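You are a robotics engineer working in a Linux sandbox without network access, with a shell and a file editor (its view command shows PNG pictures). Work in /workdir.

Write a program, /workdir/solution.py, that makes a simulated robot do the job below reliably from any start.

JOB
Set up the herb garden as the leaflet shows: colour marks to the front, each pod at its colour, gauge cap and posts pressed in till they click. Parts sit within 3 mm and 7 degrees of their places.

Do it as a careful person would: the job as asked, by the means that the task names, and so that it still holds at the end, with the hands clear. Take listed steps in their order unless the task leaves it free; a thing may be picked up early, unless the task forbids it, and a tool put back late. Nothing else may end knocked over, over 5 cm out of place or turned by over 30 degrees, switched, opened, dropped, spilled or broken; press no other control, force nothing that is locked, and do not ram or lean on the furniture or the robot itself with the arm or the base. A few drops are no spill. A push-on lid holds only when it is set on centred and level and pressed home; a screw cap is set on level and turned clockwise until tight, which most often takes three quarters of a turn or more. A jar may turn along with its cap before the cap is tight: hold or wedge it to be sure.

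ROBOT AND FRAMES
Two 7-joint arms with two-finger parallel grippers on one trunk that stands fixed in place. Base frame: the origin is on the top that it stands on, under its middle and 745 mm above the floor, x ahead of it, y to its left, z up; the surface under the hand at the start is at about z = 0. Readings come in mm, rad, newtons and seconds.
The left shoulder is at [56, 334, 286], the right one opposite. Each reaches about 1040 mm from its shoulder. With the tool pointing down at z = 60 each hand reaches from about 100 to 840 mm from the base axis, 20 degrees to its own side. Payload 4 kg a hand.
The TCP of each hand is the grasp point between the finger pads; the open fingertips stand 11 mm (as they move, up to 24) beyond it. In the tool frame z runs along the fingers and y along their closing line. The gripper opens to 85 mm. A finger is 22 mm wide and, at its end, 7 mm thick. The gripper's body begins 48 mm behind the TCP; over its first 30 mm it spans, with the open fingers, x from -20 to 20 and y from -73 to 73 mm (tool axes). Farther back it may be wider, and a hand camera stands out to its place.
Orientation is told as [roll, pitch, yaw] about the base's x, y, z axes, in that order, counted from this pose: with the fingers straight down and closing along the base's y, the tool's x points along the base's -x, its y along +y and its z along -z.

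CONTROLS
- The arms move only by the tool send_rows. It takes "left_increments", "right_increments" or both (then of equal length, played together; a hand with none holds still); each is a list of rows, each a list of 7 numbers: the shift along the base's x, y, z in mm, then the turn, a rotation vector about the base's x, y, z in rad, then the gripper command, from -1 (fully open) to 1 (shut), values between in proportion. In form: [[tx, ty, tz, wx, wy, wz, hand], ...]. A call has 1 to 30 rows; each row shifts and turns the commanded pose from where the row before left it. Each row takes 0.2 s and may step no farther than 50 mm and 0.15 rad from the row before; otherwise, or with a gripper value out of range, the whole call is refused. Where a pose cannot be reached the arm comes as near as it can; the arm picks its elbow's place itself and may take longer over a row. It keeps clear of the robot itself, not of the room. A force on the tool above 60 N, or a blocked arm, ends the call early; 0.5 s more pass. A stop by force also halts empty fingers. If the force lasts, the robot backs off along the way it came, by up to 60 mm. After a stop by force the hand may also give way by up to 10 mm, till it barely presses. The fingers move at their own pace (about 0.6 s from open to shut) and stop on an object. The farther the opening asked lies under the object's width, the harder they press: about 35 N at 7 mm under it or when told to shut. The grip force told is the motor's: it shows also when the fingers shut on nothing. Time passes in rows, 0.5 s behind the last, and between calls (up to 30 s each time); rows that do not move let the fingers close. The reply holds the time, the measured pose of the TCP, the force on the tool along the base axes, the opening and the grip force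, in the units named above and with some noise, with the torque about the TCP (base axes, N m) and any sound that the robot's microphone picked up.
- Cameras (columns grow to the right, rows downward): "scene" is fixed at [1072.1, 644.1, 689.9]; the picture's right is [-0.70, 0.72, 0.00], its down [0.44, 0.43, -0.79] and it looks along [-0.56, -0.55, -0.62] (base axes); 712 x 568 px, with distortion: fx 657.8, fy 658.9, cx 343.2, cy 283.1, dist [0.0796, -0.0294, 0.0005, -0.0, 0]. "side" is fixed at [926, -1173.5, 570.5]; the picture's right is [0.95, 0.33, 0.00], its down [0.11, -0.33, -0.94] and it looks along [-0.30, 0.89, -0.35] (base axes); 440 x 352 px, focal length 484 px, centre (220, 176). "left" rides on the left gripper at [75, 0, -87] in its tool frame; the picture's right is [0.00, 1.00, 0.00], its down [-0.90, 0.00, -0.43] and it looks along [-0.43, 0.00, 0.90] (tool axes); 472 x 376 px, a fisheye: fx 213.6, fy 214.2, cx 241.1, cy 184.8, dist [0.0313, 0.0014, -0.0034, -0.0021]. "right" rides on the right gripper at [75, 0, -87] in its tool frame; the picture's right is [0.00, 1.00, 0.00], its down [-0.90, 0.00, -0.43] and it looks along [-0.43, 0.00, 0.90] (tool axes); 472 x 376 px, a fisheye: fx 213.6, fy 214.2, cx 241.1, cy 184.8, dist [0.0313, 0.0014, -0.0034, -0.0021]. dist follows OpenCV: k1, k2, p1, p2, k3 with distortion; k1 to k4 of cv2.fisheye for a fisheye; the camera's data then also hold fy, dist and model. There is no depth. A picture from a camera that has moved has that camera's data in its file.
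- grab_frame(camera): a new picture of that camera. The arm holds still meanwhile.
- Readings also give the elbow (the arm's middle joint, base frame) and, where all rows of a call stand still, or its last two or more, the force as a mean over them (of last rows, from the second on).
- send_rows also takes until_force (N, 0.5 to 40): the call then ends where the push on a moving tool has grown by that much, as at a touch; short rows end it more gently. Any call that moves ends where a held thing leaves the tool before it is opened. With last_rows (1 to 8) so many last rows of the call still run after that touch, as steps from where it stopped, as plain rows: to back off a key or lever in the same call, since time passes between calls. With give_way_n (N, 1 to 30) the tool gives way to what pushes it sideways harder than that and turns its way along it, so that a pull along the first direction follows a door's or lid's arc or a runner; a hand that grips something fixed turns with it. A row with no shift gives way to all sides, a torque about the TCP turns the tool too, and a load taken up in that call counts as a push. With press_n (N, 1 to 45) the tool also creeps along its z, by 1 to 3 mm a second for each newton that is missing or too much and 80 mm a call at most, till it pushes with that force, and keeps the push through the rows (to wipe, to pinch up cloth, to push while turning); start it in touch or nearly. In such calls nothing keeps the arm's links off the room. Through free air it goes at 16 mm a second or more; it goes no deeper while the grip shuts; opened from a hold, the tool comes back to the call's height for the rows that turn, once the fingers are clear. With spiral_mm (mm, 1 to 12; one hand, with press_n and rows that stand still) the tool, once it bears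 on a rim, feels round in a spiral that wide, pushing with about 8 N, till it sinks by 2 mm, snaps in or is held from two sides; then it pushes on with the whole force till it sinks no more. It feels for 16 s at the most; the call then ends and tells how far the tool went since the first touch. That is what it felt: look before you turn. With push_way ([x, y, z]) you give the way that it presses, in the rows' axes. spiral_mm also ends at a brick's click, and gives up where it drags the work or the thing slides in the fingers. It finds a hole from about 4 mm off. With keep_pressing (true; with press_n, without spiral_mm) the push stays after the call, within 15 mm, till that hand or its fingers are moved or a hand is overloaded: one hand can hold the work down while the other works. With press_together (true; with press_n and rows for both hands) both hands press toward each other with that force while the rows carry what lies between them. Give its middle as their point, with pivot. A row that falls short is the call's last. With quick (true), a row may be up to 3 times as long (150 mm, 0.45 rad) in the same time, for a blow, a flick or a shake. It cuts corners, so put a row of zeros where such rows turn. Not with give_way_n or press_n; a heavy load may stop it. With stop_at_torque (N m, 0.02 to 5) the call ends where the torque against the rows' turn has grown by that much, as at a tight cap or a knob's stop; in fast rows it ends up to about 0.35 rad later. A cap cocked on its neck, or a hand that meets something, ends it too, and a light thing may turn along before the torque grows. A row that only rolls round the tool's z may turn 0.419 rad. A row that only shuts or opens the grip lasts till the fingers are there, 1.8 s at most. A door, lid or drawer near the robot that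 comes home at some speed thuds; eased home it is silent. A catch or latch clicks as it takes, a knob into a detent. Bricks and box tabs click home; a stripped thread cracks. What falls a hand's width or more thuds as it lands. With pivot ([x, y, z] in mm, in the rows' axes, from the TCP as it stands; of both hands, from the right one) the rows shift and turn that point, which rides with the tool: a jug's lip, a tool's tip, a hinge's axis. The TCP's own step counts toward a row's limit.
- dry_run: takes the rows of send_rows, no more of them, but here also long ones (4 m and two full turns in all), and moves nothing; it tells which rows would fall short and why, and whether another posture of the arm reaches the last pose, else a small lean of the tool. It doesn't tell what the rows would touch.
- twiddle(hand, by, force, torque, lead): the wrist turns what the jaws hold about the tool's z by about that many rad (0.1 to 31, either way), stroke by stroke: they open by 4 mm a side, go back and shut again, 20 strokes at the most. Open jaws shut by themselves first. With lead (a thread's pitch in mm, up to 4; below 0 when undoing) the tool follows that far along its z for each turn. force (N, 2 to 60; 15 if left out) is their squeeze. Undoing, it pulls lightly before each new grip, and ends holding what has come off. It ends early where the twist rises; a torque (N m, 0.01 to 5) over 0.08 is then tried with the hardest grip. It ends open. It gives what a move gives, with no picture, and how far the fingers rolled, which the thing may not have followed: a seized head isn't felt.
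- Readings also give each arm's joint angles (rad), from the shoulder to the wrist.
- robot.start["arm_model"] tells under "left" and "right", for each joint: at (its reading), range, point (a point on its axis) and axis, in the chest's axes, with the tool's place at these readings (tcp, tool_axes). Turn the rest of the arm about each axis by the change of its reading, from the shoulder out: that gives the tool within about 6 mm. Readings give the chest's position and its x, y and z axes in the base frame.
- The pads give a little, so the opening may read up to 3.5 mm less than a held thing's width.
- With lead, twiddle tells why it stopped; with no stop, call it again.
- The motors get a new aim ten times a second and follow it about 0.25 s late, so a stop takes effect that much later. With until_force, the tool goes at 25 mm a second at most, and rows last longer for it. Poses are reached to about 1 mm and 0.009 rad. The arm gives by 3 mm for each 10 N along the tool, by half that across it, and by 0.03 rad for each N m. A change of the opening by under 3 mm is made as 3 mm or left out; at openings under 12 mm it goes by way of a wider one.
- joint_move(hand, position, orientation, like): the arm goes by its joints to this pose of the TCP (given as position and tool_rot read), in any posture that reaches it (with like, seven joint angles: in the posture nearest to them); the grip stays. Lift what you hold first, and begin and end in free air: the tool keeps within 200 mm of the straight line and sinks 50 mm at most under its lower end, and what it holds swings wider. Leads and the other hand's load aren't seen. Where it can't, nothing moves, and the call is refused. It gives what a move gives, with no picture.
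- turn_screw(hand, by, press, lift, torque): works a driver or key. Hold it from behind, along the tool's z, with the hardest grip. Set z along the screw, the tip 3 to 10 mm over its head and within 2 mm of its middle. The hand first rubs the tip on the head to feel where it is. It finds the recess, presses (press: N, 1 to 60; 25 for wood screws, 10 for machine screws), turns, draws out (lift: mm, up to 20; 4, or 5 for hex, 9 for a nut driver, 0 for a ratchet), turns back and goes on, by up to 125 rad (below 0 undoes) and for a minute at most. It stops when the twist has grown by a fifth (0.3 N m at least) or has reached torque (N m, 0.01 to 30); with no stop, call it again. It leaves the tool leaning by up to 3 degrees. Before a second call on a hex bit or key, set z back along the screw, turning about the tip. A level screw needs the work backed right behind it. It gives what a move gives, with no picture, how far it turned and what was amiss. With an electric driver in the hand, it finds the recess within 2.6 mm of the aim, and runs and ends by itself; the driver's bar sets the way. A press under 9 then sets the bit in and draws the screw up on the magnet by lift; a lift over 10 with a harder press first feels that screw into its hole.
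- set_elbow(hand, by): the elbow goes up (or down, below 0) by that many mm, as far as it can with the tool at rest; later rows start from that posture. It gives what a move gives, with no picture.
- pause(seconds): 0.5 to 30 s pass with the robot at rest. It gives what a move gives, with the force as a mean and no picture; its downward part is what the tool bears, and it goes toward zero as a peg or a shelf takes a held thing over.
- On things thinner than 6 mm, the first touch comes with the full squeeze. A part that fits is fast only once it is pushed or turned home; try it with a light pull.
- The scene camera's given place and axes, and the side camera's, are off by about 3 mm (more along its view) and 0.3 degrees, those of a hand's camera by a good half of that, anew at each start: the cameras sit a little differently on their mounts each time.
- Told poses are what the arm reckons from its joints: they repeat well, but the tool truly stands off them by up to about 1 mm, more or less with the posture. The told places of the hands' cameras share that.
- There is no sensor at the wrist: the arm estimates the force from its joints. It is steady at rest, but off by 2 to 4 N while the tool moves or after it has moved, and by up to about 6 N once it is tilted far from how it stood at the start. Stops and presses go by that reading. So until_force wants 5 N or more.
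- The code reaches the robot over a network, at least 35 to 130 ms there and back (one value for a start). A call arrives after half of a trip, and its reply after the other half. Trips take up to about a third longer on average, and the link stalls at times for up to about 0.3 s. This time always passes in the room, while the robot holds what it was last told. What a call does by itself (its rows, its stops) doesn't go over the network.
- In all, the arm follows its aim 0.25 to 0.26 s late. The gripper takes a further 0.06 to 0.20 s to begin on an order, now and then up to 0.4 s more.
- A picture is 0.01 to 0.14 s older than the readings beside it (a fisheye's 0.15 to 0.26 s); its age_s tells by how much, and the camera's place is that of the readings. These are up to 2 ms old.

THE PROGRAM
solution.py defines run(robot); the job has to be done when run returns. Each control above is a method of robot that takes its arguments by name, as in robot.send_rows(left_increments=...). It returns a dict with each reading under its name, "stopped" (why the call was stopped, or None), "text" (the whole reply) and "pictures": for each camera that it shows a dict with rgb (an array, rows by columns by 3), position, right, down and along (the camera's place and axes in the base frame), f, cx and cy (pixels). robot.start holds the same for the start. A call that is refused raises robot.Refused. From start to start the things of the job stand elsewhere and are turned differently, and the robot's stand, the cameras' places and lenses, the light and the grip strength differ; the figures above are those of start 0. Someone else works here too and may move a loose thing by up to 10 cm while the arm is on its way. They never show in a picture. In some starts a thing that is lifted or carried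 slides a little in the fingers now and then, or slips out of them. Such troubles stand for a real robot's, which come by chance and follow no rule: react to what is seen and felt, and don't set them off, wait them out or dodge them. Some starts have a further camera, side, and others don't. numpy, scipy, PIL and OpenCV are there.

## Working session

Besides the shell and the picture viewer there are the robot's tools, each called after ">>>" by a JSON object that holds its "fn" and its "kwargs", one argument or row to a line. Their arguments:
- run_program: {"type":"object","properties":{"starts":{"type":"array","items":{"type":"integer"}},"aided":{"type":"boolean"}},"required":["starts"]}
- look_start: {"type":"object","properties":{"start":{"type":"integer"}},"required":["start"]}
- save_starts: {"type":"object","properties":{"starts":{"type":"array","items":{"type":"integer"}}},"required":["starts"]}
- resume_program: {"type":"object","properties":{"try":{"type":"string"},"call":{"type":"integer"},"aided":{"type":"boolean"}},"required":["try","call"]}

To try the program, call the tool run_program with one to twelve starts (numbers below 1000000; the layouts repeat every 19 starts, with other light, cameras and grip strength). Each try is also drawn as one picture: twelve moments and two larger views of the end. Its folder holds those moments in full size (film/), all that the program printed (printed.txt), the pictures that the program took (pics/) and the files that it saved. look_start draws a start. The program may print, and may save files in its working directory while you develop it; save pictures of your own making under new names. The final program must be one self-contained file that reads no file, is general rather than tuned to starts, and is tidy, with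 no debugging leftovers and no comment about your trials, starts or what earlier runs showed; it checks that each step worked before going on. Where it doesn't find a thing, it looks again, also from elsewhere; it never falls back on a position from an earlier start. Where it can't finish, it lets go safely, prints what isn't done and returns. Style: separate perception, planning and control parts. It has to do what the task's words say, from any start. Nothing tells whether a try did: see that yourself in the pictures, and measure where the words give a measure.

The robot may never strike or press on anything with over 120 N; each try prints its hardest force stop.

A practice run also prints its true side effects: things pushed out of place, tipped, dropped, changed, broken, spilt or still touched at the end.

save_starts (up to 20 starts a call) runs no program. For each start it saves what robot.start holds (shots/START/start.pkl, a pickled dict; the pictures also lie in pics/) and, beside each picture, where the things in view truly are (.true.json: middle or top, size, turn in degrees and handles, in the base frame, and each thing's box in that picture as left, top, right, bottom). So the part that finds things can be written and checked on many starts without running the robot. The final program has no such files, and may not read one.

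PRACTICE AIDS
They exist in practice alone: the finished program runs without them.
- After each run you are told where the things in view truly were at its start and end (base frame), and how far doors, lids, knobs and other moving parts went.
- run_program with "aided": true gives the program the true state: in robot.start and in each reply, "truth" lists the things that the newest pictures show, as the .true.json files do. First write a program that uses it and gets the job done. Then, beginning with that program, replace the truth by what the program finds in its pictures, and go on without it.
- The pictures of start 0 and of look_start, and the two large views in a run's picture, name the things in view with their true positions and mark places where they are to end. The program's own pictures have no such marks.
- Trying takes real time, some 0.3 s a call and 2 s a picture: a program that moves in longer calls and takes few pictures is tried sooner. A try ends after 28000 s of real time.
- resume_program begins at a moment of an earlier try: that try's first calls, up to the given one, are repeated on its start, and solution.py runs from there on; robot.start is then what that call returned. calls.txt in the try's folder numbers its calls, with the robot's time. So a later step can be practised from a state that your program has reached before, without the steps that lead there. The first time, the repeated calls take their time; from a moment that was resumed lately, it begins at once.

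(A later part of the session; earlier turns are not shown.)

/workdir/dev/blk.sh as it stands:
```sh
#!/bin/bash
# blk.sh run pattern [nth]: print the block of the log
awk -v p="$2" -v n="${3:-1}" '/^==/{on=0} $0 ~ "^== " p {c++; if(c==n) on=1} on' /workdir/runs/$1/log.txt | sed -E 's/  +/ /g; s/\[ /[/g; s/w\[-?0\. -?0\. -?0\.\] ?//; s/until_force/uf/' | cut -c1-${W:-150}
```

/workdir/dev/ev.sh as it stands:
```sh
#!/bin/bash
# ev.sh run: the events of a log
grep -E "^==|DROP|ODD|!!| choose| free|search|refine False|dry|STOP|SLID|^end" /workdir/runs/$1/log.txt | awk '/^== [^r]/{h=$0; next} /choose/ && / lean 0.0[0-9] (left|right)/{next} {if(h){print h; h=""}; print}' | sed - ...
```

>>> {"fn": "run_program", "kwargs": {
  "starts": [34,36,37,38,39,40,41,42,43,44,45,46],
  "aided": true
}}

```text
start 34: the program ran to its end; ended at 519 s after 442 calls; force stops 0; side effects: none; picture: runs/016_start34/film.png
truly, at the start (base frame, mm): herb garden tank middle [552.0, 26.0, 35.0], turned 94.0 degrees; planting deck middle [479.0, -385.0, 24.0], turned -179.0 degrees; level float middle [393.0, 339.0, 51.0], turned 91.0 degrees; pod basket middle [651.0, 266.0, 27.0], turned 91.0 degrees; basil pod middle [522.0, 340.0, 31.0], turned 91.0 degrees; pod dome middle [650.0, 416.0, 26.0], turned 91.0 degrees; pod basket middle [587.0, 266.0, 27.0], turned 91.0 degrees; chive pod middle [650.0, 341.0, 31.0], turned 91.0 degrees; pod dome middle [586.0, 416.0, 26.0], turned 91.0 degrees; pod basket middle [523.0, 265.0, 27.0], turned 91.0 degrees; dill pod middle [458.0, 339.0, 31.0], turned 91.0 degrees; pod dome middle [522.0, 415.0, 26.0], turned 91.0 degrees; pod basket middle [459.0, 264.0, 27.0], turned 91.0 degrees; chilli pod middle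 [586.0, 341.0, 31.0], turned 91.0 degrees; pod dome middle [458.0, 414.0, 26.0], turned 91.0 degrees; grow lamp middle [505.0, -270.0, 28.0], turned -179.0 degrees
truly, at the end (base frame, mm): herb garden tank middle [552.0, 26.0, 35.0], turned 94.0 degrees; planting deck middle [552.0, 26.0, 74.0], turned 94.0 degrees; level float middle [553.0, 25.0, 53.0], turned 62.0 degrees; pod basket middle [559.0, -77.0, 61.0], turned 63.0 degrees; basil pod middle [559.0, -77.0, 68.0], turned 48.0 degrees; pod dome middle [559.0, -77.0, 92.0], turned 34.0 degrees; pod basket middle [555.0, -22.0, 61.0], turned 36.0 degrees; chive pod middle [555.0, -21.0, 68.0], turned 35.0 degrees; pod dome middle [555.0, -22.0, 92.0], turned 17.0 degrees; pod basket middle [550.0, 73.0, 61.0], turned 35.0 degrees; dill pod middle [549.0, 73.0, 68.0], turned 65.0 degrees; pod dome middle [550.0, 73.0, 92.0], turned 18.0 degrees; pod basket middle [546.0, 130.0, 61.0], turned 65.0 degrees; chilli pod middle [545.0, 130.0, 68.0], turned 65.0 degrees; pod dome middle [546.0, 130.0, 92.0], turned 45.0 degrees; grow lamp middle [552.0, 25.0, 225.0], turned -86.0 degrees
t519.0 The herb garden is set up.

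start 36: the program ran to its end; ended at 547 s after 443 calls; force stops 0; side effects: none; picture: runs/016_start36/film.png
truly, at the start (base frame, mm): herb garden tank middle [493.0, -17.0, 35.0], turned 49.0 degrees; planting deck middle [481.0, -386.0, 24.0], turned 178.0 degrees; level float middle [393.0, 329.0, 51.0], turned 96.0 degrees; pod basket middle [656.0, 279.0, 27.0], turned 96.0 degrees; basil pod middle [522.0, 341.0, 31.0], turned 96.0 degrees; pod dome middle [642.0, 428.0, 26.0], turned 96.0 degrees; pod basket middle [592.0, 273.0, 27.0], turned 96.0 degrees; chive pod middle [649.0, 354.0, 31.0], turned 96.0 degrees; pod dome middle [578.0, 422.0, 26.0], turned 96.0 degrees; pod basket middle [529.0, 267.0, 27.0], turned 96.0 degrees; dill pod middle [458.0, 335.0, 31.0], turned 96.0 degrees; pod dome middle [514.0, 416.0, 26.0], turned 96.0 degrees; pod basket middle [465.0, 260.0, 27.0], turned 96.0 degrees; chilli pod middle [585.0, 347.0, 31.0], turned 96.0 degrees; pod dome middle [451.0, 410.0, 26.0], turned 96.0 degrees; grow lamp middle [536.0, -247.0, 28.0], turned 5.0 degrees
truly, at the end (base frame, mm): herb garden tank middle [492.0, -14.0, 35.0], turned 48.0 degrees; planting deck middle [491.0, -14.0, 74.0], turned 48.0 degrees; level float middle [492.0, -14.0, 53.0], turned 54.0 degrees; pod basket middle [460.0, -49.0, 61.0], turned 53.0 degrees; basil pod middle [419.0, -90.0, 68.0], turned 18.0 degrees; pod dome middle [420.0, -90.0, 92.0], turned -6.0 degrees; pod basket middle [420.0, -90.0, 61.0], turned 64.0 degrees; chive pod middle [460.0, -49.0, 68.0], turned 98.0 degrees; pod dome middle [460.0, -49.0, 92.0], turned -22.0 degrees; pod basket middle [523.0, 21.0, 61.0], turned 96.0 degrees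; dill pod middle [524.0, 22.0, 68.0], turned 52.0 degrees; pod dome middle [523.0, 21.0, 92.0], turned 113.0 degrees; pod basket middle [561.0, 63.0, 61.0], turned 83.0 degrees; chilli pod middle [561.0, 63.0, 68.0], turned 68.0 degrees; pod dome middle [561.0, 63.0, 92.0], turned 83.0 degrees; grow lamp middle [491.0, -14.0, 225.0], turned 48.0 degrees
t547.2 The herb garden is set up.

start 37: the program ran to its end; ended at 540 s after 444 calls; force stops 0; side effects: none; picture: runs/016_start37/film.png
truly, at the start (base frame, mm): herb garden tank middle [524.0, -35.0, 35.0], turned -161.0 degrees; planting deck middle [488.0, -337.0, 24.0], turned 178.0 degrees; level float middle [397.0, 350.0, 51.0], turned 85.0 degrees; pod basket middle [647.0, 253.0, 27.0], turned 85.0 degrees; basil pod middle [526.0, 339.0, 31.0], turned 85.0 degrees; pod dome middle [659.0, 403.0, 26.0], turned 85.0 degrees; pod basket middle [583.0, 259.0, 27.0], turned 85.0 degrees; chive pod middle [653.0, 328.0, 31.0], turned 85.0 degrees; pod dome middle [596.0, 408.0, 26.0], turned 85.0 degrees; pod basket middle [519.0, 264.0, 27.0], turned 85.0 degrees; dill pod middle [462.0, 344.0, 31.0], turned 85.0 degrees; pod dome middle [532.0, 413.0, 26.0], turned 85.0 degrees; pod basket middle [451.0, 252.0, 27.0], turned 93.0 degrees; chilli pod middle [589.0, 333.0, 31.0], turned 85.0 degrees; pod dome middle [468.0, 419.0, 26.0], turned 85.0 degrees; grow lamp middle [521.0, -223.0, 28.0], turned 178.0 degrees
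truly, at the end (base frame, mm): herb garden tank middle [523.0, -36.0, 35.0], turned -161.0 degrees; planting deck middle [523.0, -35.0, 74.0], turned -161.0 degrees; level float middle [523.0, -35.0, 53.0], turned 44.0 degrees; pod basket middle [621.0, -1.0, 61.0], turned 58.0 degrees; basil pod middle [620.0, -1.0, 68.0], turned 59.0 degrees; pod dome middle [621.0, -1.0, 92.0], turned 75.0 degrees; pod basket middle [567.0, -20.0, 61.0], turned 74.0 degrees; chive pod middle [566.0, -19.0, 68.0], turned 73.0 degrees; pod dome middle [567.0, -20.0, 92.0], turned 90.0 degrees; pod basket middle [479.0, -51.0, 61.0], turned 59.0 degrees; dill pod middle [478.0, -51.0, 68.0], turned 44.0 degrees; pod dome middle [479.0, -51.0, 92.0], turned 93.0 degrees; pod basket middle [425.0, -70.0, 61.0], turned 65.0 degrees; chilli pod middle [424.0, -70.0, 68.0], turned 43.0 degrees; pod dome middle [425.0, -70.0, 92.0], turned 58.0 degrees; grow lamp middle [523.0, -35.0, 225.0], turned -161.0 degrees
t539.6 The herb garden is set up.

start 38: the program ran to its end; ended at 511 s after 435 calls; force stops 0; side effects: none; picture: runs/016_start38/film.png
truly, at the start (base frame, mm): herb garden tank middle [532.0, -9.0, 35.0], turned -165.0 degrees; planting deck middle [510.0, -363.0, 24.0], turned -176.0 degrees; level float middle [391.0, 339.0, 51.0], turned 93.0 degrees; pod basket middle [651.0, 279.0, 27.0], turned 93.0 degrees; basil pod middle [519.0, 346.0, 31.0], turned 93.0 degrees; pod dome middle [643.0, 428.0, 26.0], turned 93.0 degrees; pod basket middle [588.0, 275.0, 27.0], turned 93.0 degrees; chive pod middle [647.0, 353.0, 31.0], turned 93.0 degrees; pod dome middle [579.0, 425.0, 26.0], turned 93.0 degrees; pod basket middle [524.0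, 271.0, 27.0], turned 93.0 degrees; dill pod middle [455.0, 342.0, 31.0], turned 93.0 degrees; pod dome middle [515.0, 421.0, 26.0], turned 93.0 degrees; pod basket middle [460.0, 267.0, 27.0], turned 93.0 degrees; chilli pod middle [583.0, 350.0, 31.0], turned 93.0 degrees; pod dome middle [451.0, 417.0, 26.0], turned 93.0 degrees; grow lamp middle [529.0, -246.0, 28.0], turned -176.0 degrees
truly, at the end (base frame, mm): herb garden tank middle [535.0, -7.0, 35.0], turned -165.0 degrees; planting deck middle [535.0, -8.0, 74.0], turned -165.0 degrees; level float middle [534.0, -7.0, 53.0], turned 64.0 degrees; pod basket middle [580.0, 4.0, 61.0], turned 61.0 degrees; basil pod middle [636.0, 18.0, 68.0], turned 63.0 degrees; pod dome middle [636.0, 19.0, 92.0], turned 62.0 degrees; pod basket middle [636.0, 19.0, 61.0], turned 63.0 degrees; chive pod middle [580.0, 4.0, 68.0], turned 62.0 degrees; pod dome middle [580.0, 4.0, 92.0], turned 78.0 degrees; pod basket middle [490.0, -20.0, 61.0], turned 78.0 degrees; dill pod middle [490.0, -19.0, 68.0], turned 33.0 degrees; pod dome middle [490.0, -20.0, 92.0], turned 78.0 degrees; pod basket middle [435.0, -34.0, 61.0], turned 48.0 degrees; chilli pod middle [434.0, -35.0, 68.0], turned 48.0 degrees; pod dome middle [435.0, -34.0, 92.0], turned 48.0 degrees; grow lamp middle [534.0, -7.0, 225.0], turned -165.0 degrees
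t510.7 The herb garden is set up.

start 39: the program ran to its end; ended at 524 s after 446 calls; force stops 0; side effects: none; picture: runs/016_start39/film.png
truly, at the start (base frame, mm): herb garden tank middle [461.0, -50.0, 35.0], turned 66.0 degrees; planting deck middle [419.0, -448.0, 24.0], turned -176.0 degrees; level float middle [334.0, 298.0, 51.0], turned 91.0 degrees; pod basket middle [592.0, 228.0, 27.0], turned 91.0 degrees; basil pod middle [463.0, 301.0, 31.0], turned 91.0 degrees; pod dome middle [589.0, 378.0, 26.0], turned 91.0 degrees; pod basket middle [528.0, 227.0, 27.0], turned 91.0 degrees; chive pod middle [591.0, 303.0, 31.0], turned 91.0 degrees; pod dome middle [525.0, 377.0, 26.0], turned 91.0 degrees; pod basket middle [464.0, 226.0, 27.0], turned 91.0 degrees; dill pod middle [399.0, 300.0, 31.0], turned 91.0 degrees; pod dome middle [461.0, 376.0, 26.0], turned 91.0 degrees; pod basket middle [400.0, 225.0, 27.0], turned 91.0 degrees; chilli pod middle [527.0, 302.0, 31.0], turned 91.0 degrees; pod dome middle [397.0, 375.0, 26.0], turned 91.0 degrees; grow lamp middle [440.0, -331.0, 28.0], turned -176.0 degrees
truly, at the end (base frame, mm): herb garden tank middle [463.0, -51.0, 35.0], turned 66.0 degrees; planting deck middle [463.0, -51.0, 74.0], turned 66.0 degrees; level float middle [464.0, -51.0, 53.0], turned 52.0 degrees; pod basket middle [421.0, -146.0, 61.0], turned 51.0 degrees; basil pod middle [423.0, -146.0, 68.0], turned 22.0 degrees; pod dome middle [422.0, -147.0, 92.0], turned 3.0 degrees; pod basket middle [445.0, -94.0, 61.0], turned 9.0 degrees; chive pod middle [446.0, -95.0, 68.0], turned 9.0 degrees; pod dome middle [445.0, -94.0, 92.0], turned -10.0 degrees; pod basket middle [482.0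, -9.0, 61.0], turned 9.0 degrees; dill pod middle [482.0, -9.0, 68.0], turned 56.0 degrees; pod dome middle [482.0, -9.0, 92.0], turned -12.0 degrees; pod basket middle [505.0, 43.0, 61.0], turned 45.0 degrees; chilli pod middle [506.0, 44.0, 68.0], turned 67.0 degrees; pod dome middle [505.0, 43.0, 92.0], turned 23.0 degrees; grow lamp middle [463.0, -50.0, 225.0], turned -114.0 degrees
t523.8 The herb garden is set up.

start 40: the program ran to its end; ended at 1011 s after 1200 calls; force stops 0; side effects: none; picture: runs/016_start40/film.png
truly, at the start (base frame, mm): herb garden tank middle [525.0, -80.0, 35.0], turned -89.0 degrees; planting deck middle [494.0, -478.0, 24.0], turned 177.0 degrees; level float middle [394.0, 253.0, 51.0], turned 89.0 degrees; pod basket middle [650.0, 175.0, 27.0], turned 89.0 degrees; basil pod middle [523.0, 251.0, 31.0], turned 89.0 degrees; pod dome middle [652.0, 325.0, 26.0], turned 89.0 degrees; pod basket middle [586.0, 176.0, 27.0], turned 89.0 degrees; chive pod middle [651.0, 250.0, 31.0], turned 89.0 degrees; pod dome middle [588.0, 326.0, 26.0], turned 89.0 degrees; pod basket middle [522.0, 177.0, 27.0], turned 89.0 degrees; dill pod middle [459.0, 252.0, 31.0], turned 89.0 degrees; pod dome middle [524.0, 326.0, 26.0], turned 89.0 degrees; pod basket middle [458.0, 177.0, 27.0], turned 89.0 degrees; chilli pod middle [587.0, 251.0, 31.0], turned 89.0 degrees; pod dome middle [460.0, 327.0, 26.0], turned 89.0 degrees; grow lamp middle [528.0, -365.0, 28.0], turned 177.0 degrees
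truly, at the end (base frame, mm): herb garden tank middle [524.0, -78.0, 35.0], turned -88.0 degrees; planting deck middle [523.0, -78.0, 74.0], turned -88.0 degrees; level float middle [524.0, -78.0, 53.0], turned 61.0 degrees; pod basket middle [519.0, 27.0, 86.0], turned 84.0 degrees; basil pod middle [523.0, 251.0, 31.0], turned 89.0 degrees; pod dome middle [652.0, 325.0, 26.0], turned 89.0 degrees; pod basket middle [519.0, 26.0, 61.0], turned 77.0 degrees; chive pod middle [651.0, 250.0, 31.0], turned 89.0 degrees; pod dome middle [588.0, 326.0, 26.0], turned 89.0 degrees; pod basket middle [522.0, -32.0, 61.0], turned 31.0 degrees; dill pod middle [459.0, 252.0, 31.0], turned 89.0 degrees; pod dome middle [524.0, 326.0, 26.0], turned 89.0 degrees; pod basket middle [525.0, -124.0, 61.0], turned 46.0 degrees; chilli pod middle [587.0, 251.0, 31.0], turned 89.0 degrees; pod dome middle [460.0, 327.0, 26.0], turned 89.0 degrees; grow lamp middle [528.0, -365.0, 28.0], turned 177.0 degrees
t159.5 Setback: the basket slipped out of the fingers.
t344.0 Setback: the basket does not go in.
t529.9 Setback: no basket is to be seen.
t626.6 Setback: no basket is to be seen.
t723.3 Setback: no basket is to be seen.
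t820.0 Setback: no basket is to be seen.
t915.7 Setback: no basket is to be seen.
t1010.8 Setback: no basket is to be seen.
t1010.8 Not done: basket, green pod, purple pod, yellow pod, red pod, dome, dome, dome, dome, post, post, lamp.

start 41: the program ran to its end; ended at 542 s after 453 calls; force stops 0; side effects: none; picture: runs/016_start41/film.png
truly, at the start (base frame, mm): herb garden tank middle [483.0, 21.0, 35.0], turned -78.0 degrees; planting deck middle [505.0, -376.0, 24.0], turned -179.0 degrees; level float middle [402.0, 349.0, 51.0], turned 88.0 degrees; pod basket middle [657.0, 267.0, 27.0], turned 88.0 degrees; basil pod middle [531.0, 346.0, 31.0], turned 88.0 degrees; pod dome middle [661.0, 417.0, 26.0], turned 88.0 degrees; pod basket middle [598.0, 259.0, 27.0], turned 89.0 degrees; chive pod middle [659.0, 342.0, 31.0], turned 88.0 degrees; pod dome middle [598.0, 419.0, 26.0], turned 88.0 degrees; pod basket middle [529.0, 271.0, 27.0], turned 88.0 degrees; dill pod middle [467.0, 347.0, 31.0], turned 88.0 degrees; pod dome middle [534.0, 421.0, 26.0], turned 88.0 degrees; pod basket middle [465.0, 272.0, 27.0], turned 88.0 degrees; chilli pod middle [595.0, 344.0, 31.0], turned 88.0 degrees; pod dome middle [470.0, 422.0, 26.0], turned 88.0 degrees; grow lamp middle [530.0, -261.0, 28.0], turned -179.0 degrees
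truly, at the end (base frame, mm): herb garden tank middle [482.0, 19.0, 35.0], turned -78.0 degrees; planting deck middle [482.0, 20.0, 74.0], turned -78.0 degrees; level float middle [482.0, 18.0, 53.0], turned 55.0 degrees; pod basket middle [472.0, 65.0, 61.0], turned 69.0 degrees; basil pod middle [460.0, 123.0, 68.0], turned 56.0 degrees; pod dome middle [460.0, 123.0, 92.0], turned 39.0 degrees; pod basket middle [460.0, 123.0, 61.0], turned 70.0 degrees; chive pod middle [471.0, 64.0, 68.0], turned 40.0 degrees; pod dome middle [472.0, 65.0, 92.0], turned 42.0 degrees; pod basket middle [492.0, -26.0, 61.0], turned 41.0 degrees; dill pod middle [493.0, -26.0, 68.0], turned 41.0 degrees; pod dome middle [492.0, -26.0, 92.0], turned 23.0 degrees; pod basket middle [504.0, -83.0, 61.0], turned 55.0 degrees; chilli pod middle [504.0, -83.0, 68.0], turned 40.0 degrees; pod dome middle [504.0, -83.0, 92.0], turned -35.0 degrees; grow lamp middle [483.0, 19.0, 225.0], turned -78.0 degrees
t542.3 The herb garden is set up.

start 42: the program ran to its end; ended at 519 s after 440 calls; force stops 0; side effects: none; picture: runs/016_start42/film.png
truly, at the start (base frame, mm): herb garden tank middle [517.0, 72.0, 35.0], turned 23.0 degrees; planting deck middle [495.0, -329.0, 24.0], turned 174.0 degrees; level float middle [392.0, 349.0, 51.0], turned 94.0 degrees; pod basket middle [654.0, 293.0, 27.0], turned 94.0 degrees; basil pod middle [521.0, 358.0, 31.0], turned 94.0 degrees; pod dome middle [643.0, 442.0, 26.0], turned 94.0 degrees; pod basket middle [590.0, 288.0, 27.0], turned 94.0 degrees; chive pod middle [648.0, 367.0, 31.0], turned 94.0 degrees; pod dome middle [579.0, 438.0, 26.0], turned 94.0 degrees; pod basket middle [526.0, 283.0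, 27.0], turned 94.0 degrees; dill pod middle [457.0, 353.0, 31.0], turned 94.0 degrees; pod dome middle [515.0, 433.0, 26.0], turned 94.0 degrees; pod basket middle [462.0, 279.0, 27.0], turned 94.0 degrees; chilli pod middle [585.0, 363.0, 31.0], turned 94.0 degrees; pod dome middle [451.0, 428.0, 26.0], turned 94.0 degrees; grow lamp middle [535.0, -217.0, 28.0], turned 174.0 degrees
truly, at the end (base frame, mm): herb garden tank middle [517.0, 72.0, 35.0], turned 23.0 degrees; planting deck middle [517.0, 72.0, 74.0], turned 23.0 degrees; level float middle [517.0, 72.0, 53.0], turned 57.0 degrees; pod basket middle [421.0, 32.0, 61.0], turned 52.0 degrees; basil pod middle [421.0, 33.0, 68.0], turned 70.0 degrees; pod dome middle [421.0, 32.0, 92.0], turned 72.0 degrees; pod basket middle [474.0, 55.0, 61.0], turned 86.0 degrees; chive pod middle [474.0, 55.0, 68.0], turned 71.0 degrees; pod dome middle [474.0, 55.0, 92.0], turned 86.0 degrees; pod basket middle [560.0, 90.0, 61.0], turned 86.0 degrees; dill pod middle [561.0, 90.0, 68.0], turned 41.0 degrees; pod dome middle [560.0, 90.0, 92.0], turned 86.0 degrees; pod basket middle [613.0, 112.0, 61.0], turned 73.0 degrees; chilli pod middle [613.0, 112.0, 68.0], turned 73.0 degrees; pod dome middle [613.0, 112.0, 92.0], turned 56.0 degrees; grow lamp middle [518.0, 72.0, 225.0], turned -157.0 degrees
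solution.py:2245: RuntimeWarning: invalid value encountered in arccos
  _wrap(Job, 'choose', lambda r, j, ts, e: _log(' choose', len(ts), *([] if r is None else [r.part.name, r.part.middle.round(), f'lean {lean_of(r.part.pose):.2f}', r.hand, f'pitch {np.arccos(-r.grip[2,2]):.1f} cost {r.cost:.1f} to', r.goal[:3, 3].round(), f'lean {lean_of(r.goal):.2f}'])))
t518.6 The herb garden is set up.

start 43: the program ran to its end; ended at 544 s after 433 calls; force stops 0; side effects: none; picture: runs/016_start43/film.png
truly, at the start (base frame, mm): herb garden tank middle [551.0, -6.0, 35.0], turned 110.0 degrees; planting deck middle [468.0, -392.0, 24.0], turned -180.0 degrees; level float middle [389.0, 347.0, 51.0], turned 92.0 degrees; pod basket middle [649.0, 283.0, 27.0], turned 92.0 degrees; basil pod middle [517.0, 353.0, 31.0], turned 92.0 degrees; pod dome middle [642.0, 433.0, 26.0], turned 92.0 degrees; pod basket middle [585.0, 280.0, 27.0], turned 92.0 degrees; chive pod middle [645.0, 358.0, 31.0], turned 92.0 degrees; pod dome middle [578.0, 430.0, 26.0], turned 92.0 degrees; pod basket middle [521.0, 278.0, 27.0], turned 92.0 degrees; dill pod middle [454.0, 350.0, 31.0], turned 92.0 degrees; pod dome middle [514.0, 428.0, 26.0], turned 92.0 degrees; pod basket middle [457.0, 275.0, 27.0], turned 92.0 degrees; chilli pod middle [581.0, 355.0, 31.0], turned 92.0 degrees; pod dome middle [450.0, 425.0, 26.0], turned 92.0 degrees; grow lamp middle [495.0, -277.0, 28.0], turned -180.0 degrees
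truly, at the end (base frame, mm): herb garden tank middle [549.0, -5.0, 35.0], turned 111.0 degrees; planting deck middle [549.0, -4.0, 74.0], turned 110.0 degrees; level float middle [549.0, -5.0, 53.0], turned 53.0 degrees; pod basket middle [585.0, -102.0, 61.0], turned 55.0 degrees; basil pod middle [584.0, -102.0, 68.0], turned 54.0 degrees; pod dome middle [566.0, -49.0, 92.0], turned 53.0 degrees; pod basket middle [566.0, -49.0, 61.0], turned 53.0 degrees; chive pod middle [567.0, -49.0, 68.0], turned 54.0 degrees; pod dome middle [585.0, -102.0, 92.0], turned 38.0 degrees; pod basket middle [532.0, 41.0, 61.0], turned 53.0 degrees; dill pod middle [533.0, 41.0, 68.0], turned 39.0 degrees; pod dome middle [532.0, 41.0, 92.0], turned 31.0 degrees; pod basket middle [513.0, 94.0, 61.0], turned 68.0 degrees; chilli pod middle [512.0, 94.0, 68.0], turned 68.0 degrees; pod dome middle [512.0, 94.0, 92.0], turned 68.0 degrees; grow lamp middle [549.0, -4.0, 225.0], turned -69.0 degrees
t543.5 The herb garden is set up.

start 44: the program ran to its end; ended at 525 s after 447 calls; force stops 0; side effects: none; picture: runs/016_start44/film.png
truly, at the start (base frame, mm): herb garden tank middle [499.0, 14.0, 35.0], turned 129.0 degrees; planting deck middle [489.0, -395.0, 24.0], turned -176.0 degrees; level float middle [388.0, 345.0, 51.0], turned 90.0 degrees; pod basket middle [645.0, 270.0, 27.0], turned 90.0 degrees; basil pod middle [517.0, 345.0, 31.0], turned 90.0 degrees; pod dome middle [645.0, 420.0, 26.0], turned 90.0 degrees; pod basket middle [581.0, 270.0, 27.0], turned 90.0 degrees; chive pod middle [645.0, 345.0, 31.0], turned 90.0 degrees; pod dome middle [581.0, 420.0, 26.0], turned 90.0 degrees; pod basket middle [517.0, 270.0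, 27.0], turned 90.0 degrees; dill pod middle [453.0, 345.0, 31.0], turned 90.0 degrees; pod dome middle [517.0, 420.0, 26.0], turned 90.0 degrees; pod basket middle [453.0, 270.0, 27.0], turned 90.0 degrees; chilli pod middle [581.0, 345.0, 31.0], turned 90.0 degrees; pod dome middle [446.0, 411.0, 26.0], turned -22.0 degrees; grow lamp middle [522.0, -253.0, 28.0], turned 15.0 degrees
truly, at the end (base frame, mm): herb garden tank middle [500.0, 13.0, 35.0], turned 129.0 degrees; planting deck middle [499.0, 13.0, 74.0], turned 129.0 degrees; level float middle [499.0, 13.0, 53.0], turned 54.0 degrees; pod basket middle [564.0, -68.0, 61.0], turned 60.0 degrees; basil pod middle [566.0, -68.0, 68.0], turned 56.0 degrees; pod dome middle [469.0, 50.0, 92.0], turned 53.0 degrees; pod basket middle [529.0, -23.0, 61.0], turned 69.0 degrees; chive pod middle [530.0, -23.0, 68.0], turned 53.0 degrees; pod dome middle [529.0, -23.0, 92.0], turned 39.0 degrees; pod basket middle [469.0, 50.0, 61.0], turned 71.0 degrees; dill pod middle [469.0, 49.0, 68.0], turned 55.0 degrees; pod dome middle [564.0, -68.0, 92.0], turned 39.0 degrees; pod basket middle [433.0, 94.0, 61.0], turned 68.0 degrees; chilli pod middle [434.0, 95.0, 68.0], turned 52.0 degrees; pod dome middle [434.0, 94.0, 92.0], turned -118.0 degrees; grow lamp middle [499.0, 13.0, 225.0], turned 129.0 degrees
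t525.4 The herb garden is set up.

start 45: the program ran to its end; ended at 540 s after 440 calls; force stops 0; side effects: none; picture: runs/016_start45/film.png
truly, at the start (base frame, mm): herb garden tank middle [526.0, 151.0, 35.0], turned 13.0 degrees; planting deck middle [491.0, -243.0, 24.0], turned -179.0 degrees; level float middle [385.0, 448.0, 51.0], turned 89.0 degrees; pod basket middle [640.0, 369.0, 27.0], turned 89.0 degrees; basil pod middle [514.0, 446.0, 31.0], turned 89.0 degrees; pod dome middle [643.0, 519.0, 26.0], turned 89.0 degrees; pod basket middle [580.0, 348.0, 27.0], turned -98.0 degrees; chive pod middle [642.0, 444.0, 31.0], turned 89.0 degrees; pod dome middle [579.0, 520.0, 26.0], turned 89.0 degrees; pod basket middle [512.0, 371.0, 27.0], turned 89.0 degrees; dill pod middle [450.0, 447.0, 31.0], turned 89.0 degrees; pod dome middle [515.0, 521.0, 26.0], turned 89.0 degrees; pod basket middle [448.0, 372.0, 27.0], turned 89.0 degrees; chilli pod middle [578.0, 445.0, 31.0], turned 89.0 degrees; pod dome middle [451.0, 522.0, 26.0], turned 89.0 degrees; grow lamp middle [516.0, -128.0, 28.0], turned -179.0 degrees
truly, at the end (base frame, mm): herb garden tank middle [521.0, 150.0, 35.0], turned 13.0 degrees; planting deck middle [521.0, 151.0, 74.0], turned 13.0 degrees; level float middle [520.0, 151.0, 53.0], turned 42.0 degrees; pod basket middle [476.0, 141.0, 61.0], turned 73.0 degrees; basil pod middle [421.0, 129.0, 68.0], turned 58.0 degrees; pod dome middle [421.0, 128.0, 92.0], turned 72.0 degrees; pod basket middle [420.0, 128.0, 61.0], turned -132.0 degrees; chive pod middle [476.0, 142.0, 68.0], turned 88.0 degrees; pod dome middle [476.0, 141.0, 92.0], turned 92.0 degrees; pod basket middle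 [566.0, 160.0, 61.0], turned 70.0 degrees; dill pod middle [566.0, 162.0, 68.0], turned 41.0 degrees; pod dome middle [566.0, 160.0, 92.0], turned 88.0 degrees; pod basket middle [622.0, 174.0, 61.0], turned 57.0 degrees; chilli pod middle [621.0, 174.0, 68.0], turned 57.0 degrees; pod dome middle [622.0, 174.0, 92.0], turned 57.0 degrees; grow lamp middle [521.0, 150.0, 225.0], turned -167.0 degrees
solution.py:2245: RuntimeWarning: invalid value encountered in arccos
  _wrap(Job, 'choose', lambda r, j, ts, e: _log(' choose', len(ts), *([] if r is None else [r.part.name, r.part.middle.round(), f'lean {lean_of(r.part.pose):.2f}', r.hand, f'pitch {np.arccos(-r.grip[2,2]):.1f} cost {r.cost:.1f} to', r.goal[:3, 3].round(), f'lean {lean_of(r.goal):.2f}'])))
t539.6 The herb garden is set up.

start 46: the program ran to its end; ended at 575 s after 446 calls; force stops 0; side effects: none; picture: runs/016_start46/film.png
truly, at the start (base frame, mm): herb garden tank middle [560.0, 64.0, 35.0], turned -83.0 degrees; planting deck middle [502.0, -315.0, 24.0], turned 178.0 degrees; level float middle [388.0, 389.0, 51.0], turned 89.0 degrees; pod basket middle [644.0, 311.0, 27.0], turned 89.0 degrees; basil pod middle [517.0, 388.0, 31.0], turned 89.0 degrees; pod dome middle [646.0, 461.0, 26.0], turned 89.0 degrees; pod basket middle [580.0, 312.0, 27.0], turned 89.0 degrees; chive pod middle [645.0, 386.0, 31.0], turned 89.0 degrees; pod dome middle [582.0, 462.0, 26.0], turned 89.0 degrees; pod basket middle [516.0, 313.0, 27.0], turned 89.0 degrees; dill pod middle [453.0, 389.0, 31.0], turned 89.0 degrees; pod dome middle [518.0, 463.0, 26.0], turned 89.0 degrees; pod basket middle [439.0, 312.0, 27.0], turned -109.0 degrees; chilli pod middle [581.0,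 387.0, 31.0], turned 89.0 degrees; pod dome middle [454.0, 464.0, 26.0], turned 89.0 degrees; grow lamp middle [535.0, -202.0, 28.0], turned 178.0 degrees
truly, at the end (base frame, mm): herb garden tank middle [553.0, 67.0, 35.0], turned -85.0 degrees; planting deck middle [552.0, 66.0, 74.0], turned -85.0 degrees; level float middle [553.0, 66.0, 53.0], turned 50.0 degrees; pod basket middle [543.0, 169.0, 61.0], turned 66.0 degrees; basil pod middle [542.0, 170.0, 68.0], turned 51.0 degrees; pod dome middle [543.0, 169.0, 92.0], turned 49.0 degrees; pod basket middle [556.0, 19.0, 61.0], turned 64.0 degrees; chive pod middle [548.0, 112.0, 68.0], turned 36.0 degrees; pod dome middle [548.0, 112.0, 92.0], turned 18.0 degrees; pod basket middle [548.0, 112.0, 61.0], turned 36.0 degrees; dill pod middle [555.0, 19.0, 68.0], turned 35.0 degrees; pod dome middle [556.0, 19.0, 92.0], turned 19.0 degrees; pod basket middle [561.0, -37.0, 61.0], turned -163.0 degrees; chilli pod middle [561.0, -37.0, 68.0], turned 51.0 degrees; pod dome middle [561.0, -38.0, 92.0], turned 51.0 degrees; grow lamp middle [554.0, 66.0, 225.0], turned -85.0 degrees
t574.6 The herb garden is set up.
```

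```bash
cd /workdir && dev/ev.sh 016_start40 | grep -v dry | head -50; W=170 dev/blk.sh 016_start40 "basket" 1 | tail -32
```

```text
 search, missing then ['green pod', 'purple pod', 'yellow pod', 'red pod', 'basket', 'dome', 'float', 'post']
 search, missing then []
== basket -104.0 t141.1
!! Setback: the basket slipped out of the fingers.
== recover t159.5
 ODD basket [524, 25, 61] yaw 65.0 tilt 0 true - belief [2. -152. 34.]
     11  search, missing then ['basket']
== basket -104.0 t270.2
      2  true held - belief, tool axes [-1.7 1.1 90.5] tilt 0 vs 0.2 SLID
      2  true held - belief, tool axes [0.4 -0.4 24.7] tilt 0 vs 0.2 SLID
      2  true held - belief, tool axes [-0.2 0.3 23.4] tilt 0 vs 0.8 SLID
      2  true held - belief, tool axes [-3.1 -0.4 27.9] tilt 3 vs 0.9 SLID
 true held - belief, tool axes [2.7 -0.1 -2.3] tilt 2 vs 0.4 SLID
 true held - belief, tool axes [-0.4 0. 26.5] tilt 1 vs 0.4 SLID
 true held - belief, tool axes [2.7 -0.1 -2.3] tilt 2 vs 0.4 SLID
 true held - belief, tool axes [-0.4 0. 26.5] tilt 1 vs 0.4 SLID
 true held - belief, tool axes [2.8 0.5 -2.6] tilt 3 vs 0.1 SLID
 true held - belief, tool axes [0.5 0. 25.3] tilt 1 vs 0.1 SLID
 true held - belief, tool axes [2.8 0.5 -2.6] tilt 3 vs 0.1 SLID
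 true held - belief, tool axes [0.5 0. 25.3] tilt 1 vs 0.1 SLID
!! Setback: the basket does not go in.
== recover t344.0
 ODD basket [650, 173, 53] yaw 102.0 tilt 6 true - belief [-1. -3. 29.]
     10  search, missing then ['basket']
== basket -104.0 t443.4
 ODD basket [650, 172, 27] yaw 92.0 tilt 0 true - belief [1. -7. 1.]
 true held - belief, tool axes [6. -0.6 -25.9] tilt 2 vs 0.1 SLID
 true held - belief, tool axes [7. -0.3 0.1] tilt 0 vs 0.1 SLID
 true held - belief, tool axes [6. -0.6 -25.9] tilt 2 vs 0.1 SLID
 true held - belief, tool axes [7. -0.3 0.1] tilt 0 vs 0.1 SLID
 true held - belief, tool axes [5.7 -1.8 -36.4] tilt 2 vs 0.1 SLID
 true held - belief, tool axes [6.7 -1.5 -11.4] tilt 0 vs 0.1 SLID
 true held - belief, tool axes [5.7 -1.8 -36.4] tilt 2 vs 0.1 SLID
 true held - belief, tool axes [6.7 -1.5 -11.4] tilt 0 vs 0.1 SLID
 #482 t480.0 l n3 d[0. 0. 0.] w[0. 0. 0.] {'press_n': 10, 'spiral_mm': 4} -> [516.8, 32.7, 94.2] F[-1.1 1.1 6.6] o42.5/19.7 STOP stopped in 
 ODD basket [519, 27, 86] yaw 84.0 tilt 3 true - belief [-1. 1. 26.]
== basket 104.0 t529.9
      2  choose 0
!! Setback: no basket is to be seen.
== recover t529.9
     10  search, missing then ['basket']
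== basket 104.0 t626.6
      2  choose 0
!! Setback: no basket is to be seen.
== recover t626.6
     10  search, missing then ['basket']
== basket 104.0 t723.3
      2  choose 0
!! Setback: no basket is to be seen.
== recover t723.3
== basket -104.0 t141.1 cpu 24
 choose 485 basket [586. 176. 27.] lean 0.00 left pitch 0.0 cost 4.2 to [523. 24. 38.] lean 0.00
 #118 t144.2 r n11 d[-92.8 -329.8 196.5] w[-0. -0. -484.] -> [431.3, -410.7, 365.2] F[1.7 -1.2 -1.6] o0.0/22.9 
 #120 t146.7 l n10 d[86.7 -235.3 -235.7] w[0. 0. -200.] -> [517.9, 176.0, 129.2] F[-0.4 -0.3 0.6] o85.3/0.1 
 pic 36 left #121
 refine True basket edge 0.60 [585.4 175.7 4.1] yaw 0.00 tilt [-0. 0.]
 #123 t148.2 l n4 d[67.2 0.2 -41. ] -> [584.5, 176.2, 88.6] F[-0.7 0. -1.6] o57.2/0.1 
 pic 37 left #124
 refine True basket edge 0.57 [585.4 175.5 4. ] yaw 0.00 tilt [-1. 1.]
 #125 t150.1 l n6 d[0. 0. -28.3] {'uf': 8.0} -> [585.0, 176.6, 59.8] F[0. 1.8 -0.5] o57.2/0.1 
 #126 t151.0 l n1 d[0. 0. 0.] -> [585.0, 176.4, 59.8] F[-0.1 1.9 -0.5] o42.8/19.7 
 #127 t152.2 l n3 d[0. 0. 25.] -> [584.4, 176.6, 85.3] F[0.3 0.9 -3. ] o42.8/19.6 
 #129 t154.8 l n10 d[-62.8 -152. 98.6] w[0. 2. -242.] -> [522.0, 24.4, 184.3] F[-0. 0.8 -0.8] o42.8/19.4 
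 pic 38 left #130
 true held - belief, tool axes [0.6 -0.2 0. ] tilt 0 vs 0.1
 pic 39 scene #131
 true held - belief, tool axes [0.6 -0.2 0. ] tilt 0 vs 0.1
 held 0.7 moved [-0. -0.3 0.1] [-0. 1. 0.]
 garden True 0.87/0.86/750 [525.2 -79.3 -0. ] yaw -89.00 tilt [0. 0.]
 #132 t156.8 l n4 d[0.7 0.2 -37.4] -> [522.5, 24.9, 146.2] F[-0.5 1. -0.7] o42.8/19.1 
 part in tank frame [-104.6 -0.5 90.3] yaw 75.11 tilt [2. 1.] 0.77
 #133 t159.5 l n11 d[0. 0. -54.3] {'uf': 8.0} -> [523.0, 25.1, 104.3] F[-0.7 1. 0.7] o39.2/0.4 TOUCH 
 part in tank frame [-104.8 0. 48.4] yaw 75.11 tilt [2. 0.] 1.0
!! Setback: the basket slipped out of the fingers.
```

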